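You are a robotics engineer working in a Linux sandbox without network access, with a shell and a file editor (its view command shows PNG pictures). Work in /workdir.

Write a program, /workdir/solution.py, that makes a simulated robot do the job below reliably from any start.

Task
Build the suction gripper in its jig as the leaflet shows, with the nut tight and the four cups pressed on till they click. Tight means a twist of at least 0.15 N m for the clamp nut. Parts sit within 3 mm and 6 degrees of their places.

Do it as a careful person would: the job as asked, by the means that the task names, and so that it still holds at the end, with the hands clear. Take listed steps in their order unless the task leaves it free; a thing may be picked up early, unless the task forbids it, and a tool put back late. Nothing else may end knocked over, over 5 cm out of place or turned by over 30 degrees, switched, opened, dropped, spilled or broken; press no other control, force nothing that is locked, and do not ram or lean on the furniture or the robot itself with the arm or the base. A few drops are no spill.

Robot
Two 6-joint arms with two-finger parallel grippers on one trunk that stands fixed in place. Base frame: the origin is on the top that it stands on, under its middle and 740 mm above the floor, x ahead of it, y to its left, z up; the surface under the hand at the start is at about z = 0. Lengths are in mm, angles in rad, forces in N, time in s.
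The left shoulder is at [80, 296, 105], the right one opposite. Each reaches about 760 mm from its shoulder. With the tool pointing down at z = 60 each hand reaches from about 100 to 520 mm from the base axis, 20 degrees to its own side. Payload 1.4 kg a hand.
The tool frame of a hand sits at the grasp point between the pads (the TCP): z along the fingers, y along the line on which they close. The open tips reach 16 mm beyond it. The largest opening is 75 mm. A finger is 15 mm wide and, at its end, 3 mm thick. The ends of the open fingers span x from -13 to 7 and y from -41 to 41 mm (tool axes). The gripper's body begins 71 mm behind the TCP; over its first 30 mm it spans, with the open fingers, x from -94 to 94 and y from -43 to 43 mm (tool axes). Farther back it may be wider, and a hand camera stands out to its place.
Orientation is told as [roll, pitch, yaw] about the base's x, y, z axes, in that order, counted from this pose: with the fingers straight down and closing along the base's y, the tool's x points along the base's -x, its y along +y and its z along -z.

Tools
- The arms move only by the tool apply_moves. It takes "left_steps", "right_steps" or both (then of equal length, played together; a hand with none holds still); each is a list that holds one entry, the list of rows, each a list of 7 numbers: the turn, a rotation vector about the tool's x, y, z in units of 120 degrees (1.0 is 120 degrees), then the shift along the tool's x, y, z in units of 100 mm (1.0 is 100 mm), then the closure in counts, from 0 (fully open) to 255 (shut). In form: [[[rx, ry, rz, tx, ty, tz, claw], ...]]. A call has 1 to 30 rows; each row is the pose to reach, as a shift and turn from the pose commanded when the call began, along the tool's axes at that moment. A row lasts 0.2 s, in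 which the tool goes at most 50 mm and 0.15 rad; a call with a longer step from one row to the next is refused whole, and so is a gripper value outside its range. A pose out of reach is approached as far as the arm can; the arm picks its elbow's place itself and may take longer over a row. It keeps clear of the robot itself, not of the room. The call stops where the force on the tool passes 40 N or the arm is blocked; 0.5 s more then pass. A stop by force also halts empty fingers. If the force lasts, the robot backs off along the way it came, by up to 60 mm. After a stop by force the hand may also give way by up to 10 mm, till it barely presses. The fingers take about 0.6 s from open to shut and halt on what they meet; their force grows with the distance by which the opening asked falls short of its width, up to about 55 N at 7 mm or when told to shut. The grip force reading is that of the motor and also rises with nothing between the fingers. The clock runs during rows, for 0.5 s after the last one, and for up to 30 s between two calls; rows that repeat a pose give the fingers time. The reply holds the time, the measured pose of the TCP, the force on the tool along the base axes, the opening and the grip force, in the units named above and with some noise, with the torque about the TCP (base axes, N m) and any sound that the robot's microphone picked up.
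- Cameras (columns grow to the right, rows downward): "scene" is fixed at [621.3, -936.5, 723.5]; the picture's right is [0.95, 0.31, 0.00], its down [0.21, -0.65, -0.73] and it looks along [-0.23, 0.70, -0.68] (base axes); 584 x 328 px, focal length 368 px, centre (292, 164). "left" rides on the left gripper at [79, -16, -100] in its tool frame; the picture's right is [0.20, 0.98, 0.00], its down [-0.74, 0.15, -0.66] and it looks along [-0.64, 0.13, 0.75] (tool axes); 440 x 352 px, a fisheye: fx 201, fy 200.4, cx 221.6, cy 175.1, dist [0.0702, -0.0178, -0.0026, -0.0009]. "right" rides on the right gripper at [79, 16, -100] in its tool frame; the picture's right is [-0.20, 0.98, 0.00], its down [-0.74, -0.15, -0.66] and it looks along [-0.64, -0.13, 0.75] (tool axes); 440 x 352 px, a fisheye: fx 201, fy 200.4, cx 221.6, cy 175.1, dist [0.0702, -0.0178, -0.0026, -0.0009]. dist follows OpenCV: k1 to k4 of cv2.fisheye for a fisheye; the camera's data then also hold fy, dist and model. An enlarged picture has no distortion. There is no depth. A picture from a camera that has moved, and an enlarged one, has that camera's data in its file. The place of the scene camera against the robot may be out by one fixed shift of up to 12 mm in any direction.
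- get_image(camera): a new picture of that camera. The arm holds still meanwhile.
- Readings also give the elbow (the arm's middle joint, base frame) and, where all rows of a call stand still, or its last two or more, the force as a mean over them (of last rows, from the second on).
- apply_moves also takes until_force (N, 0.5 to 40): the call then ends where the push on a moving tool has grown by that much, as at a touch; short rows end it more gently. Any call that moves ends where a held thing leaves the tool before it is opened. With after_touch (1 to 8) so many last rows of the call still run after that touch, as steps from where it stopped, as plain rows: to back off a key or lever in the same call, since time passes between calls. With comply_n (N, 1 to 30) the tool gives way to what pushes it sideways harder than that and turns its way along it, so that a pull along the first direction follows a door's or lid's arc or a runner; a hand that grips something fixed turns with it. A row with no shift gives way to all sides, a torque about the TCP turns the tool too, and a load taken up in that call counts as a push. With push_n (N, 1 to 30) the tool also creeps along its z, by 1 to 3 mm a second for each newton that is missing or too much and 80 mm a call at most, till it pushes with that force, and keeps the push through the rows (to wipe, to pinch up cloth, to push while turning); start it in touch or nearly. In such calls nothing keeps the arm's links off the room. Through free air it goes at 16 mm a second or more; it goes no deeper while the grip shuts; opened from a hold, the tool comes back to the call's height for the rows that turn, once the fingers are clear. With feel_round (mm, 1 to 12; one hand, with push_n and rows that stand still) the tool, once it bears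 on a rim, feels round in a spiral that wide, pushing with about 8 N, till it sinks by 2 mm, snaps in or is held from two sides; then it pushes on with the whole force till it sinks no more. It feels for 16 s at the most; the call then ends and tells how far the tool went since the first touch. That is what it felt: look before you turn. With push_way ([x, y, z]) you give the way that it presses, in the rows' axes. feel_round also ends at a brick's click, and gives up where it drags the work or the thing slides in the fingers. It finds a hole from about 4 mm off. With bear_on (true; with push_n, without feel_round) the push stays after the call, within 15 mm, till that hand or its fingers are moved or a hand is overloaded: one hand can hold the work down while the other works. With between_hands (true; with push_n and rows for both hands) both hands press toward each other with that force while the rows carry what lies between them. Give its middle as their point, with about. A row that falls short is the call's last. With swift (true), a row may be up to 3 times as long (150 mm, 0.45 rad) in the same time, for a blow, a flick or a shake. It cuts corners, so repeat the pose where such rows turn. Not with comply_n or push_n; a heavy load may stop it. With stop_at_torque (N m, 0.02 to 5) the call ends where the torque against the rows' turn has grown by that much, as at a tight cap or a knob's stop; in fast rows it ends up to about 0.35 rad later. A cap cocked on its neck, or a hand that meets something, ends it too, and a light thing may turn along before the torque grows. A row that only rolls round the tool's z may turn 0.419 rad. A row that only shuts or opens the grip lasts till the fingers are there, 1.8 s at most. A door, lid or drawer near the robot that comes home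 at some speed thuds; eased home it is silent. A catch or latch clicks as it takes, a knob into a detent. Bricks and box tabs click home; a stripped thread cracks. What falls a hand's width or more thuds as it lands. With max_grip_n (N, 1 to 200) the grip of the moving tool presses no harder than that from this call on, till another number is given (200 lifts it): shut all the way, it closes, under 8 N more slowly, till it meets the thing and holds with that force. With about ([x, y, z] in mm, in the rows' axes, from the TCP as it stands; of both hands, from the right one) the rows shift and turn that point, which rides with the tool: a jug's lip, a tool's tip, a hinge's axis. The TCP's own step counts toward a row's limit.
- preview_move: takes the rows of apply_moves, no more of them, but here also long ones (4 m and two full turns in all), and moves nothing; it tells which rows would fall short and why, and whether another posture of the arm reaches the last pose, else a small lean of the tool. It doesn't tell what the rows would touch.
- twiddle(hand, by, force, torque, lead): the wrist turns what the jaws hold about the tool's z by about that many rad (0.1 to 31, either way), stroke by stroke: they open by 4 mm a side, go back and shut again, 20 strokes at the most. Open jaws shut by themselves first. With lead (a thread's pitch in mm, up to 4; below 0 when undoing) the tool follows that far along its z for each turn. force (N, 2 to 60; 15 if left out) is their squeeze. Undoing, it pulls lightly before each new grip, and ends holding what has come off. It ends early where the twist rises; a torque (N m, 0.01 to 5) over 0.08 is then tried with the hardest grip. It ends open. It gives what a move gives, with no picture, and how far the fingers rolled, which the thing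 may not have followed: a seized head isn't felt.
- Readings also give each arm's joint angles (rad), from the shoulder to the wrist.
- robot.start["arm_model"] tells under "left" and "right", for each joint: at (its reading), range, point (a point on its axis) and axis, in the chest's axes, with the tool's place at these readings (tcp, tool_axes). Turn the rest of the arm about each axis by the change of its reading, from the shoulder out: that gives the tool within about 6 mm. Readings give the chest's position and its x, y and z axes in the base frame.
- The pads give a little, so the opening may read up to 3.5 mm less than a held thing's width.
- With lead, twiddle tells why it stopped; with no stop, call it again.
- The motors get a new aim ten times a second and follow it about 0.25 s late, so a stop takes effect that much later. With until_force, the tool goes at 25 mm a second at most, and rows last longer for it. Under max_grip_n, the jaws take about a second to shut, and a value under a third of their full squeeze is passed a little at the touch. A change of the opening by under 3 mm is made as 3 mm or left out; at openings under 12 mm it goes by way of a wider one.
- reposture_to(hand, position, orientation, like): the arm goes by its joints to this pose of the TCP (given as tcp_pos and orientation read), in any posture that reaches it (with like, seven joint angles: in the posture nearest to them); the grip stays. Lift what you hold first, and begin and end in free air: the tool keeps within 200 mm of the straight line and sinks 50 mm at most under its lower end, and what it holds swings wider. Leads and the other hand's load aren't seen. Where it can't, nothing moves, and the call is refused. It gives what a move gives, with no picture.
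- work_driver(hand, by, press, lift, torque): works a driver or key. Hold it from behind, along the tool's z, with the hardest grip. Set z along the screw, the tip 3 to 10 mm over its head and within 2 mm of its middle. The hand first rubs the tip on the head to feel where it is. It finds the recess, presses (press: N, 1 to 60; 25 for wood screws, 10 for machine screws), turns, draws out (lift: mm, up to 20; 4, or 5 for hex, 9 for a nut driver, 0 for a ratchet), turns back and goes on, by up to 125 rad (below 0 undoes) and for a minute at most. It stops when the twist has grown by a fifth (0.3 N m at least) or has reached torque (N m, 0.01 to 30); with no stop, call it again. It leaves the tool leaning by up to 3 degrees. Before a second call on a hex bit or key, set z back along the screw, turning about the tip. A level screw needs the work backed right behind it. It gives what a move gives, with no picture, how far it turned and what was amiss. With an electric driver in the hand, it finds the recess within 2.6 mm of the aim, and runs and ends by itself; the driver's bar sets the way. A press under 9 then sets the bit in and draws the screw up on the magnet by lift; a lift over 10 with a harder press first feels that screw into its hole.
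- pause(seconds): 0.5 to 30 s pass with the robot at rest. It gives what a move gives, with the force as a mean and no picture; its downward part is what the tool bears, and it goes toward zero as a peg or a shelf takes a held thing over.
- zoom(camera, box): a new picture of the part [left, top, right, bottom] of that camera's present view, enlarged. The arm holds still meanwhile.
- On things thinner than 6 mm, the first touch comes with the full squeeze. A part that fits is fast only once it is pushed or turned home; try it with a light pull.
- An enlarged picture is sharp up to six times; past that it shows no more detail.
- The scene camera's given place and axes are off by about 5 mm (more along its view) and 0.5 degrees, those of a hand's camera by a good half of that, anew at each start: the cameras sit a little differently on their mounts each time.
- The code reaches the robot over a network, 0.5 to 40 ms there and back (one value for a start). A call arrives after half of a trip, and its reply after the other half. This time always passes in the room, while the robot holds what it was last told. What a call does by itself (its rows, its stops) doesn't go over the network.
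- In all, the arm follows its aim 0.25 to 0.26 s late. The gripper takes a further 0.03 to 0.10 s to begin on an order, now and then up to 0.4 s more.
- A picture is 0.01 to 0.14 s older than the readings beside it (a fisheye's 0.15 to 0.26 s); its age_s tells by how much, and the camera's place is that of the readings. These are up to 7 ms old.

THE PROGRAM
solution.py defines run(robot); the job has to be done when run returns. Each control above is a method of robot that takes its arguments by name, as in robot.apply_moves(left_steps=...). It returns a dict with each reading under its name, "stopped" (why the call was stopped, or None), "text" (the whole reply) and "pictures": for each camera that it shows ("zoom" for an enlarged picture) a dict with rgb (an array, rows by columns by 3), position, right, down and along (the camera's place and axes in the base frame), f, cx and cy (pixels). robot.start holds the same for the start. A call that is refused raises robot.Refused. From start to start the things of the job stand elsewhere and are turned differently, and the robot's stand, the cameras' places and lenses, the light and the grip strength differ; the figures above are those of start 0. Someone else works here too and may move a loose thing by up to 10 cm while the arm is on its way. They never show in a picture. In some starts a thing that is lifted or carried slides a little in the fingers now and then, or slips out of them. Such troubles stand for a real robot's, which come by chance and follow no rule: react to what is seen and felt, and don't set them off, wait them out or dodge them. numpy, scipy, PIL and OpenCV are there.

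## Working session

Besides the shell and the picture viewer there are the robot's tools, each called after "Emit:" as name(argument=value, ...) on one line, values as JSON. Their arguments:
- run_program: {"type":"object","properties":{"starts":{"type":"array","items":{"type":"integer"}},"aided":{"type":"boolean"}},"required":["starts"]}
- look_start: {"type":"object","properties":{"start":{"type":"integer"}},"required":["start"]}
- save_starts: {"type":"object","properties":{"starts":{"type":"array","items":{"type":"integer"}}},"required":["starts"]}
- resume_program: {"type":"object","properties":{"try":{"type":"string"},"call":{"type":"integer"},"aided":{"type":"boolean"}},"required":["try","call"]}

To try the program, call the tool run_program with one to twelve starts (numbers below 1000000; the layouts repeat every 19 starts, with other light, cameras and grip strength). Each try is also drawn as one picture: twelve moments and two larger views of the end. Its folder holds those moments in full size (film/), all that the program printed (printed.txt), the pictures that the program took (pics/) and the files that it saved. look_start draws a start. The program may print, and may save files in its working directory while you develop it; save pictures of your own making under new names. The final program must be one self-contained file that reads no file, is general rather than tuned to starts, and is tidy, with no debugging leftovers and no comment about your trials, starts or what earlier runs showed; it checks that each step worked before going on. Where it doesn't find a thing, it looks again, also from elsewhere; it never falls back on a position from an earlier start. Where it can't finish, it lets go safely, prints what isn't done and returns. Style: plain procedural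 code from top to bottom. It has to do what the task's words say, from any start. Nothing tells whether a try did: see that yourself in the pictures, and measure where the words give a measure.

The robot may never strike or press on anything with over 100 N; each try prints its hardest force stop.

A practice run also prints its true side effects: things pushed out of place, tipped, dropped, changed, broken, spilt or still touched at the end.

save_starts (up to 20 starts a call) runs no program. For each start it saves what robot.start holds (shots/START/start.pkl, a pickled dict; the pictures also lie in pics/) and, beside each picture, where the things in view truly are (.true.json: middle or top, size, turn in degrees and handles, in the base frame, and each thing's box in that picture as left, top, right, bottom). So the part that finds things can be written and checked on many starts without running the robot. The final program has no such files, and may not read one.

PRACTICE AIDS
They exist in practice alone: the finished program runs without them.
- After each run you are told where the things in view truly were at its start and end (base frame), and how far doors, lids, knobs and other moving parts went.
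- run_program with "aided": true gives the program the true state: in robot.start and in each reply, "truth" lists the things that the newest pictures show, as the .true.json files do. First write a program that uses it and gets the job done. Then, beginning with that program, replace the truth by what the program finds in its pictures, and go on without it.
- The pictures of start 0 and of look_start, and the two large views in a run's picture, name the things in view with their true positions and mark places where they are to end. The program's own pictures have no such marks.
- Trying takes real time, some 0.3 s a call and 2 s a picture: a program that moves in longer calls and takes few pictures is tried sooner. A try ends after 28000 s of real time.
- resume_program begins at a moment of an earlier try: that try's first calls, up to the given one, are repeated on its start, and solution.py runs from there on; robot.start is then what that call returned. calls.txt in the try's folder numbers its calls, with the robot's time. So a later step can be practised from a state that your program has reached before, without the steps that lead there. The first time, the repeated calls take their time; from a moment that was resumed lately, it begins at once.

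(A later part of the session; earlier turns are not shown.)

```bash
cd /workdir && sed -n 1,102p src/80_job.py; sed -n '/^def pick/,/^def /p' solution.py | head -120
```

```text
# ------------------------------------------------------------------ the job

def seats():
    """Each part's place in the jig, in the leaflet's order; of two like places, the farther one comes first."""
    jig, base = S["front"], S[S["main"]]["base"]
    posts = sorted(SEATS, key=lambda xy: -norm(moved(jig, [*xy, 0]) - base))
    order = [("hub", 0, 0, FLOOR), *[("stem", x, y, FLOOR) for x, y in posts],
             ("long arm", 0, 0, 32.5), ("short arm", 0, 0, 32.5), ("ejector", 0, 0, 48.5), ("nut", 0, 0, 70.5),
             *[("spring", x, y, 48.5) for x, y in posts], *[("cup", x, y, 72.5) for x, y in posts]]
    return [(kind, jig @ shift(x, y, z)) for kind, x, y, z in order]


def fit_in(hand, seat):
    """Seats the held part, makes it fast if it needs that, and lets go. Returns whether it sits there."""
    thing, since = S[hand]["load"], len(S["heard"])
    kind, seen = thing["kind"], insert(hand, seat)
    if seen is None or (kind == "nut" and not tighten(hand, seen)) or (kind == "cup" and not press_home(hand, since)):
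        return False
    seat = nearest_twin(kind, seat, seen)
    grasp = inv(seat) @ tool_at(hand)
    let_go(hand, "built", seat)
    height = inspect(hand, thing)
    if height is None or height > 3: log("INSPECT FAILED", height)  # dev
    if height is None:
        forget(thing)
    elif height > 3 and kind not in ("nut", "cup"):
        thing["pose"] = shift(0, 0, height) @ seat
        grab(hand, thing, grasp)
    return height is not None and height <= 3


def unload(hand):
    """Frees a hand after a step that failed: it sets its part down, or strikes it off if that has been dropped."""
    arm, thing = S[hand], S[hand]["load"]
    log("UNLOAD", thing["kind"], arm["gap"])  # dev
    checkpoint("unload")  # dev
    rise(hand, max(110 - tool_at(hand)[2, 3], GRIPS[thing["kind"]]["entry"] + 15))
    for place in resting_places(thing, 12, rest_of(thing["kind"], thing["pose"]))[0]:
        if not holding(hand) or put(hand, place):
            break
    if arm["load"] and not holding(hand):
        thing["pose"], arm["load"] = tool_at(hand), None
        forget(thing)
        set_gap(hand, 75)


def first_step(parts, seat):
    """The first of these parts for which there is a plan, and its first step."""
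    return next(((thing, step) for thing in parts for step in [plan(thing, seat)] if step), (None, None))


def neighbours(part):
    """The loose parts that may hem in a part, the nearest first."""
    gaps = [(min(distances(corners_of(thing["kind"], thing["pose"]), one).min() for one in hulls_of(part)), thing)
            for thing in things(state="loose") if thing is not part and thing["kind"] in GRIPS]
    return [thing for gap, thing in sorted(gaps, key=lambda pair: pair[0]) if gap < 80]


def bring(kind, seat):
    """Brings one part to its seat. Returns whether it is there."""
    for _ in range(14):
        if S["lost at"] is not None or not things(kind, "loose"):
            search(GRIPS)
        base = S[S["main"]]["base"]
        loose = sorted(things(kind, "loose"), key=lambda thing: (not thing["strayed"], norm(middle_of(thing) - base)))
        thing, step = first_step(loose, seat)
        if step is None and loose and plan(loose[0], seat, neighbours(loose[0])):
            thing, step = first_step(neighbours(loose[0]), None)
        if step is None and any(rake(thing) for thing in loose):
            continue
        if step is None:
            return False
        hand, grasp, place = step
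        if not (approach(hand, thing, grasp, wide_gap(kind)) and grab(hand, thing, grasp)):
            thing["failures"].append(hand)
            continue
        checkpoint("held " + kind)  # dev
        if place is not None:
            put(hand, place)
        elif fit_in(hand, seat):
            return True
        if S[hand]["load"]:
            unload(hand)
        if thing["state"] == "built":
            break
    return False


def build(to_do):
    """Brings all parts to their seats, and strikes them off the list. Returns what stands in the way, if anything."""
    step = -1  # dev
    for kind, seat in seats():
        step += 1  # dev
        if step < len(things(state="built")): continue  # dev
        checkpoint("before %d %s" % (step, kind))  # dev
        if not bring(kind, seat):
            return "the next %s could not be seated" % kind
        to_do.remove(kind)
```

```bash
cd /workdir && cp solution.py /tmp/final_solution.py && cp solution.py dev/final_056.py && sed -n '/^def grab/,/^def /p' solution.py && cat > solution.py <<'E'
def run(robot):
    s = robot.start
    print({k: s[k] for k in s if "gap" in k or "tcp_pos" in k or "grasp" in k or k in ("stopped", "t")})
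    print([l for l in s["text"].splitlines() if "heard" in l or "left the" in l or "slip" in l])
E
```

```text
def grab(hand, thing, grasp):
    """Comes down on a part, shuts the fingers and lifts it. Returns whether it is held."""
    arm, kind, T = S[hand], thing["kind"], thing["pose"] @ grasp
    glide(hand, above(hand, T, 10, wide_gap(kind)))
    if settle(hand, T, 3, 1.2, PAD[None], rounds=4) > 5:
        rise(hand, 80)
        return False
    sink_to(hand, T[2, 3])
    set_gap(hand, 0, GRIPS[kind].get("squeeze", 200))
    arm["load"], thing["state"] = thing, "held"
    arm["grip"] = arm["taken"] = squared(kind, inv(tool_at(hand)) @ thing["pose"])
    if holding(hand):
        rise(hand, 40)
    if not holding(hand):
        arm["load"], thing["state"] = None, "loose"
        set_gap(hand, wide_gap(kind))
        rise(hand, 60)
    return holding(hand)


def handiness(hand, thing, poses):
```

Emit:
resume_program(try="056_start294", call=108)

```text
start 294: the program ran to its end; ended at 145 s after 0 calls; force stops 0; side effects: none; picture: runs/057_start294/film.png
truly, at the start (base frame, mm): square hub middle [261.0, 166.0, 35.0], turned 133.0 degrees; long arm middle [405.0, 81.0, 8.0], turned -43.0 degrees; short arm middle [612.0, -200.0, 11.0], turned 119.0 degrees; vacuum ejector middle [481.0, -397.0, 11.0], turned 111.0 degrees; cup stem middle [42.0, 144.0, 36.0], turned -57.0 degrees; coil spring middle [275.0, -35.0, 12.0], turned -155.0 degrees; cup stem middle [294.0, 84.0, 36.0], turned 118.0 degrees; coil spring middle [212.0, 126.0, 12.0], turned -81.0 degrees; cup stem middle [362.0, 15.0, 36.0], turned -62.0 degrees; cup stem middle [-27.0, 189.0, 36.0], turned -139.0 degrees; coil spring middle [214.0, -93.0,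 12.0], turned 15.0 degrees; clamp nut middle [494.0, -303.0, 9.0], turned -39.0 degrees; suction cup middle [478.0, -58.0, 16.0], turned 136.0 degrees; suction cup middle [418.0, -488.0, 16.0], turned -67.0 degrees; suction cup middle [690.0, -521.0, 16.0], turned 125.0 degrees; suction cup middle [589.0, -351.0, 16.0], turned -62.0 degrees
truly, at the end (base frame, mm): square hub middle [284.0, 154.0, 35.0], turned 157.0 degrees; long arm middle [405.0, 81.0, 8.0], turned -43.0 degrees; short arm middle [612.0, -200.0, 11.0], turned 119.0 degrees; vacuum ejector middle [481.0, -397.0, 11.0], turned 111.0 degrees; cup stem middle [42.0, 144.0, 36.0], turned -57.0 degrees; cup stem middle [294.0, 84.0, 36.0], turned 118.0 degrees; coil spring middle [212.0, 126.0, 12.0], turned -81.0 degrees; cup stem middle [362.0, 15.0, 36.0], turned -62.0 degrees; cup stem middle [-27.0, 189.0, 36.0], turned -139.0 degrees; clamp nut middle [494.0, -303.0, 9.0], turned -39.0 degrees; suction cup middle [478.0, -58.0, 16.0], turned 136.0 degrees; suction cup middle [418.0, -488.0, 16.0], turned -67.0 degrees; suction cup middle [690.0, -521.0, 16.0], turned 125.0 degrees; suction cup middle [589.0, -351.0, 16.0], turned -62.0 degrees; assembly jig middle [400.0, -166.0, 12.0], turned -45.0 degrees; leaflet middle [651.0, 46.0, 133.0], turned -46.0 degrees
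{'stopped': 'stopped in row 6 (right hand): the held thing left the tool; the commanded pose is now the measured one', 't': 144.7, 'left_tcp_pos': [160.6, 424.3, 187.5], 'left_finger_gap': 75.1, 'left_grasp_force': 0.0, 'right_tcp_pos': [309.2, 114.0, 182.7], 'right_finger_gap': 0.0, 'right_grasp_force': 35.2}
['stopped in row 6 (right hand): the held thing left the tool; the commanded pose is now the measured one']
```

Emit:
resume_program(try="056_start292", call=351)

```text
start 292: the program ran to its end; ended at 506 s after 0 calls; force stops 0; side effects: none; picture: runs/058_start292/film.png
truly, at the start (base frame, mm): square hub middle [265.0, 3.0, 35.0], turned -138.0 degrees; long arm middle [347.0, 30.0, 8.0], turned -44.0 degrees; short arm middle [583.0, -200.0, 11.0], turned -114.0 degrees; vacuum ejector middle [470.0, -363.0, 11.0], turned -35.0 degrees; cup stem middle [183.0, -180.0, 36.0], turned -143.0 degrees; coil spring middle [199.0, 152.0, 12.0], turned -23.0 degrees; cup stem middle [351.0, 83.0, 36.0], turned -66.0 degrees; coil spring middle [137.0, 74.0, 12.0], turned -7.0 degrees; cup stem middle [213.0, 73.0, 36.0], turned 90.0 degrees; coil spring middle [72.0, 132.0, 12.0], turned 66.0 degrees; cup stem middle [83.0, 20.0, 36.0], turned 157.0 degrees; clamp nut middle [501.0, -444.0, 9.0], turned 53.0 degrees; suction cup middle [415.0, -405.0, 16.0], turned 143.0 degrees; suction cup middle [610.0, -370.0, 16.0], turned 116.0 degrees; suction cup middle [461.0, -89.0, 16.0], turned -165.0 degrees; suction cup middle [553.0, -286.0, 16.0], turned -46.0 degrees
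truly, at the end (base frame, mm): square hub middle [364.0, -201.0, 45.0], turned -135.0 degrees; long arm middle [364.0, -201.0, 40.0], turned 135.0 degrees; short arm middle [364.0, -201.0, 43.0], turned -45.0 degrees; vacuum ejector middle [367.0, -204.0, 59.0], turned -45.0 degrees; cup stem middle [407.0, -159.0, 46.0], turned -128.0 degrees; coil spring middle [199.0, 152.0, 12.0], turned -23.0 degrees; cup stem middle [322.0, -244.0, 46.0], turned -97.0 degrees; coil spring middle [137.0, 74.0, 12.0], turned -7.0 degrees; cup stem middle [297.0, -134.0, 46.0], turned 59.0 degrees; coil spring middle [72.0, 132.0, 12.0], turned 66.0 degrees; cup stem middle [431.0, -269.0, 46.0], turned 56.0 degrees; clamp nut middle [499.0, -458.0, 10.0], turned 89.0 degrees; suction cup middle [415.0, -405.0, 16.0], turned 143.0 degrees; suction cup middle [610.0, -370.0, 16.0], turned 116.0 degrees; suction cup middle [461.0, -89.0, 16.0], turned -165.0 degrees; suction cup middle [553.0, -286.0, 16.0], turned -46.0 degrees
{'stopped': 'stopped in row 5 (right hand): the held thing left the tool; the commanded pose is now the measured one', 't': 505.5, 'left_tcp_pos': [157.9, 422.6, 189.0], 'left_finger_gap': 75.1, 'left_grasp_force': 0.1, 'right_tcp_pos': [505.2, -445.4, 60.1], 'right_finger_gap': 0.0, 'right_grasp_force': 40.9}
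['stopped in row 5 (right hand): the held thing left the tool; the commanded pose is now the measured one']
```

```bash
cd /workdir && cp /tmp/final_solution.py solution.py && cmp solution.py runs/056_start303/solution.py && echo identical && python3 -m py_compile solution.py && grep -n -i "log(\|checkpoint\|truth\|\bopen(\|pickle\|np\.load\|imread\|imwrite\|trial\|layout\|\btries\b\|debug\|todo" solution.py | head; grep -n "print(" solution.py; grep -n "^import\|^from" solution.py; sed -n 1,16p solution.py; sed -n '/^def tighten/,/^def inspect/p' solution.py | head -80
```

```text
identical
551:    return np.log(value + 4) * (-1 if tint == "dark" else 1)
560:            light = np.log(picture["planes"][..., 0] + 4)
655:        trials = []
661:            trials += sorted(tried, key=lambda trial: -trial[0])[:2]
662:        least, fits = max(ENOUGH.get(about["tint"], 0.5), 0.85 * max(standing for standing, _ in trials)), []
663:        for standing, T in trials:
719:    ridges = ridges_of(np.log(picture["planes"][..., 0] + 4) / 0.08, max(0.5 * px, 0.5))
722:        middle, trials = moved(T, KINDS["spring"]["middle"]), []
733:            trials.append((merit, shift(at_height(picture, centre + (np.array(place) - spare) * px / 2, middle[2]) - middle) @ P))
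734:        merit, T = max(trials, key=lambda trial: trial[0])
738:def match_print(picture, mask, T, reach):
1308:    fits = [match_print(picture, mask, P @ shift(0, behind) @ turn(2, yaw), 240)
1312:        fits = [max((match_print(picture, mask, T @ turn(2, yaw), reach) for yaw in (-swing, 0, swing)), key=lambda fit: fit[0])
2462:    print("Not done: %s. Not in place: %s." % (trouble, ", ".join(to_do)) if trouble else "The gripper is built.")
7:import contextlib
8:import itertools
9:import re
11:import cv2
12:import numpy as np
13:from scipy import ndimage
14:from scipy.optimize import least_squares
15:from scipy.spatial.transform import Rotation
"""Builds the suction gripper in its jig, in the leaflet's order: hub, stems, long arm, short arm, ejector, nut, springs, cups.

All things are found by fitting models of their shapes to the pictures. The arms' readings are off, so each arm is first
measured against the jig. Then each part is measured close up, gripped, measured again in the fingers together with its
seat, lined up, lowered in, and looked at once it has been let go. Poses are 4 x 4 matrices in mm, in the base frame.
"""
import contextlib
import itertools
import re

import cv2
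import numpy as np
from scipy import ndimage
from scipy.optimize import least_squares
from scipy.spatial.transform import Rotation

def tighten(hand, seat):
    """Screws the held nut down, stroke by stroke. Returns whether it is tight."""
    arm, height, snug = S[hand], THREAD, False
    for _ in range(20):
        if snug and twist_home(hand):
            return True
        set_gap(hand, 0, 18)
        if not holding(hand):
            return False
        path, heading, before = circle(hand, seat, height + 0.5, PITCH * 4 / (2 * np.pi)), yaw_of(tool_at(hand)), len(S["heard"])
        path = np.vstack([arm["q"], path[path[:, 5] > arm["q"][5] + 0.05]])
        follow(hand, path, lead=bearing(hand, PAD, [0, 0, -2]), stop_at_torque=0.2)
        height = max(height - PITCH * ((heading - yaw_of(tool_at(hand)) + 0.3) % (2 * np.pi) - 0.3) / (2 * np.pi), 0)
        snug = "torque grew" in S["heard"][before:] or height == 0
        if not snug or arm["q"][5] > 1.3:
            set_gap(hand, 42)
            path = circle(hand, seat, height + 0.5)[::-1]
            follow(hand, np.vstack([arm["q"], path[path[:, 5] < arm["q"][5]]]))
    return False


def press_home(hand, since):
    """Pushes the held cup down, harder each time. Returns whether it has clicked."""
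    arm = S[hand]
    for push in (19, 26, 32, 36):
        q = arm["q"]
        down = q + lag(q, SHOULDER) + bearing(hand, arm["grip"][:3, 3], [0, 0, -push])
        send(hand, [*np.linspace(q, down, 4)[1:], down, down, *np.linspace(down, q, 3)[1:], q])
        if re.search("snap|click", S["heard"][since:]):
            return True
    return False


# ------------------------------------------------------------------ the job

def seats():
    """Each part's place in the jig, in the leaflet's order; of two like places, the farther one comes first."""
    jig, base = S["front"], S[S["main"]]["base"]
    posts = sorted(SEATS, key=lambda xy: -norm(moved(jig, [*xy, 0]) - base))
    order = [("hub", 0, 0, FLOOR), *[("stem", x, y, FLOOR) for x, y in posts],
             ("long arm", 0, 0, 32.5), ("short arm", 0, 0, 32.5), ("ejector", 0, 0, 48.5), ("nut", 0, 0, 70.5),
             *[("spring", x, y, 48.5) for x, y in posts], *[("cup", x, y, 72.5) for x, y in posts]]
    return [(kind, jig @ shift(x, y, z)) for kind, x, y, z in order]


def fit_in(hand, seat):
    """Seats the held part, makes it fast if it needs that, and lets go. Returns whether it sits there."""
    thing, since = S[hand]["load"], len(S["heard"])
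    kind, seen = thing["kind"], insert(hand, seat)
    if seen is None or (kind == "nut" and not tighten(hand, seen)) or (kind == "cup" and not press_home(hand, since)):
        return False
    seat = nearest_twin(kind, seat, seen)
    grasp = inv(seat) @ tool_at(hand)
    let_go(hand, "built", seat)
    height = inspect(hand, thing)
    if height is None:
        forget(thing)
    elif height > 3 and kind not in ("nut", "cup"):
        thing["pose"] = shift(0, 0, height) @ seat
        grab(hand, thing, grasp)
    return height is not None and height <= 3


def unload(hand):
    """Frees a hand after a step that failed: it sets its part down, or strikes it off if that has been dropped."""
    arm, thing = S[hand], S[hand]["load"]
    rise(hand, max(110 - tool_at(hand)[2, 3], GRIPS[thing["kind"]]["entry"] + 15))
    for place in resting_places(thing, 12, rest_of(thing["kind"], thing["pose"]))[0]:
        if not holding(hand) or put(hand, place):
            break
    if arm["load"] and not holding(hand):
        thing["pose"], arm["load"] = tool_at(hand), None
        forget(thing)
        set_gap(hand, 75)


def first_step(parts, seat):
    """The first of these parts for which there is a plan, and its first step."""
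    return next(((thing, step) for thing in parts for step in [plan(thing, seat)] if step), (None, None))
```

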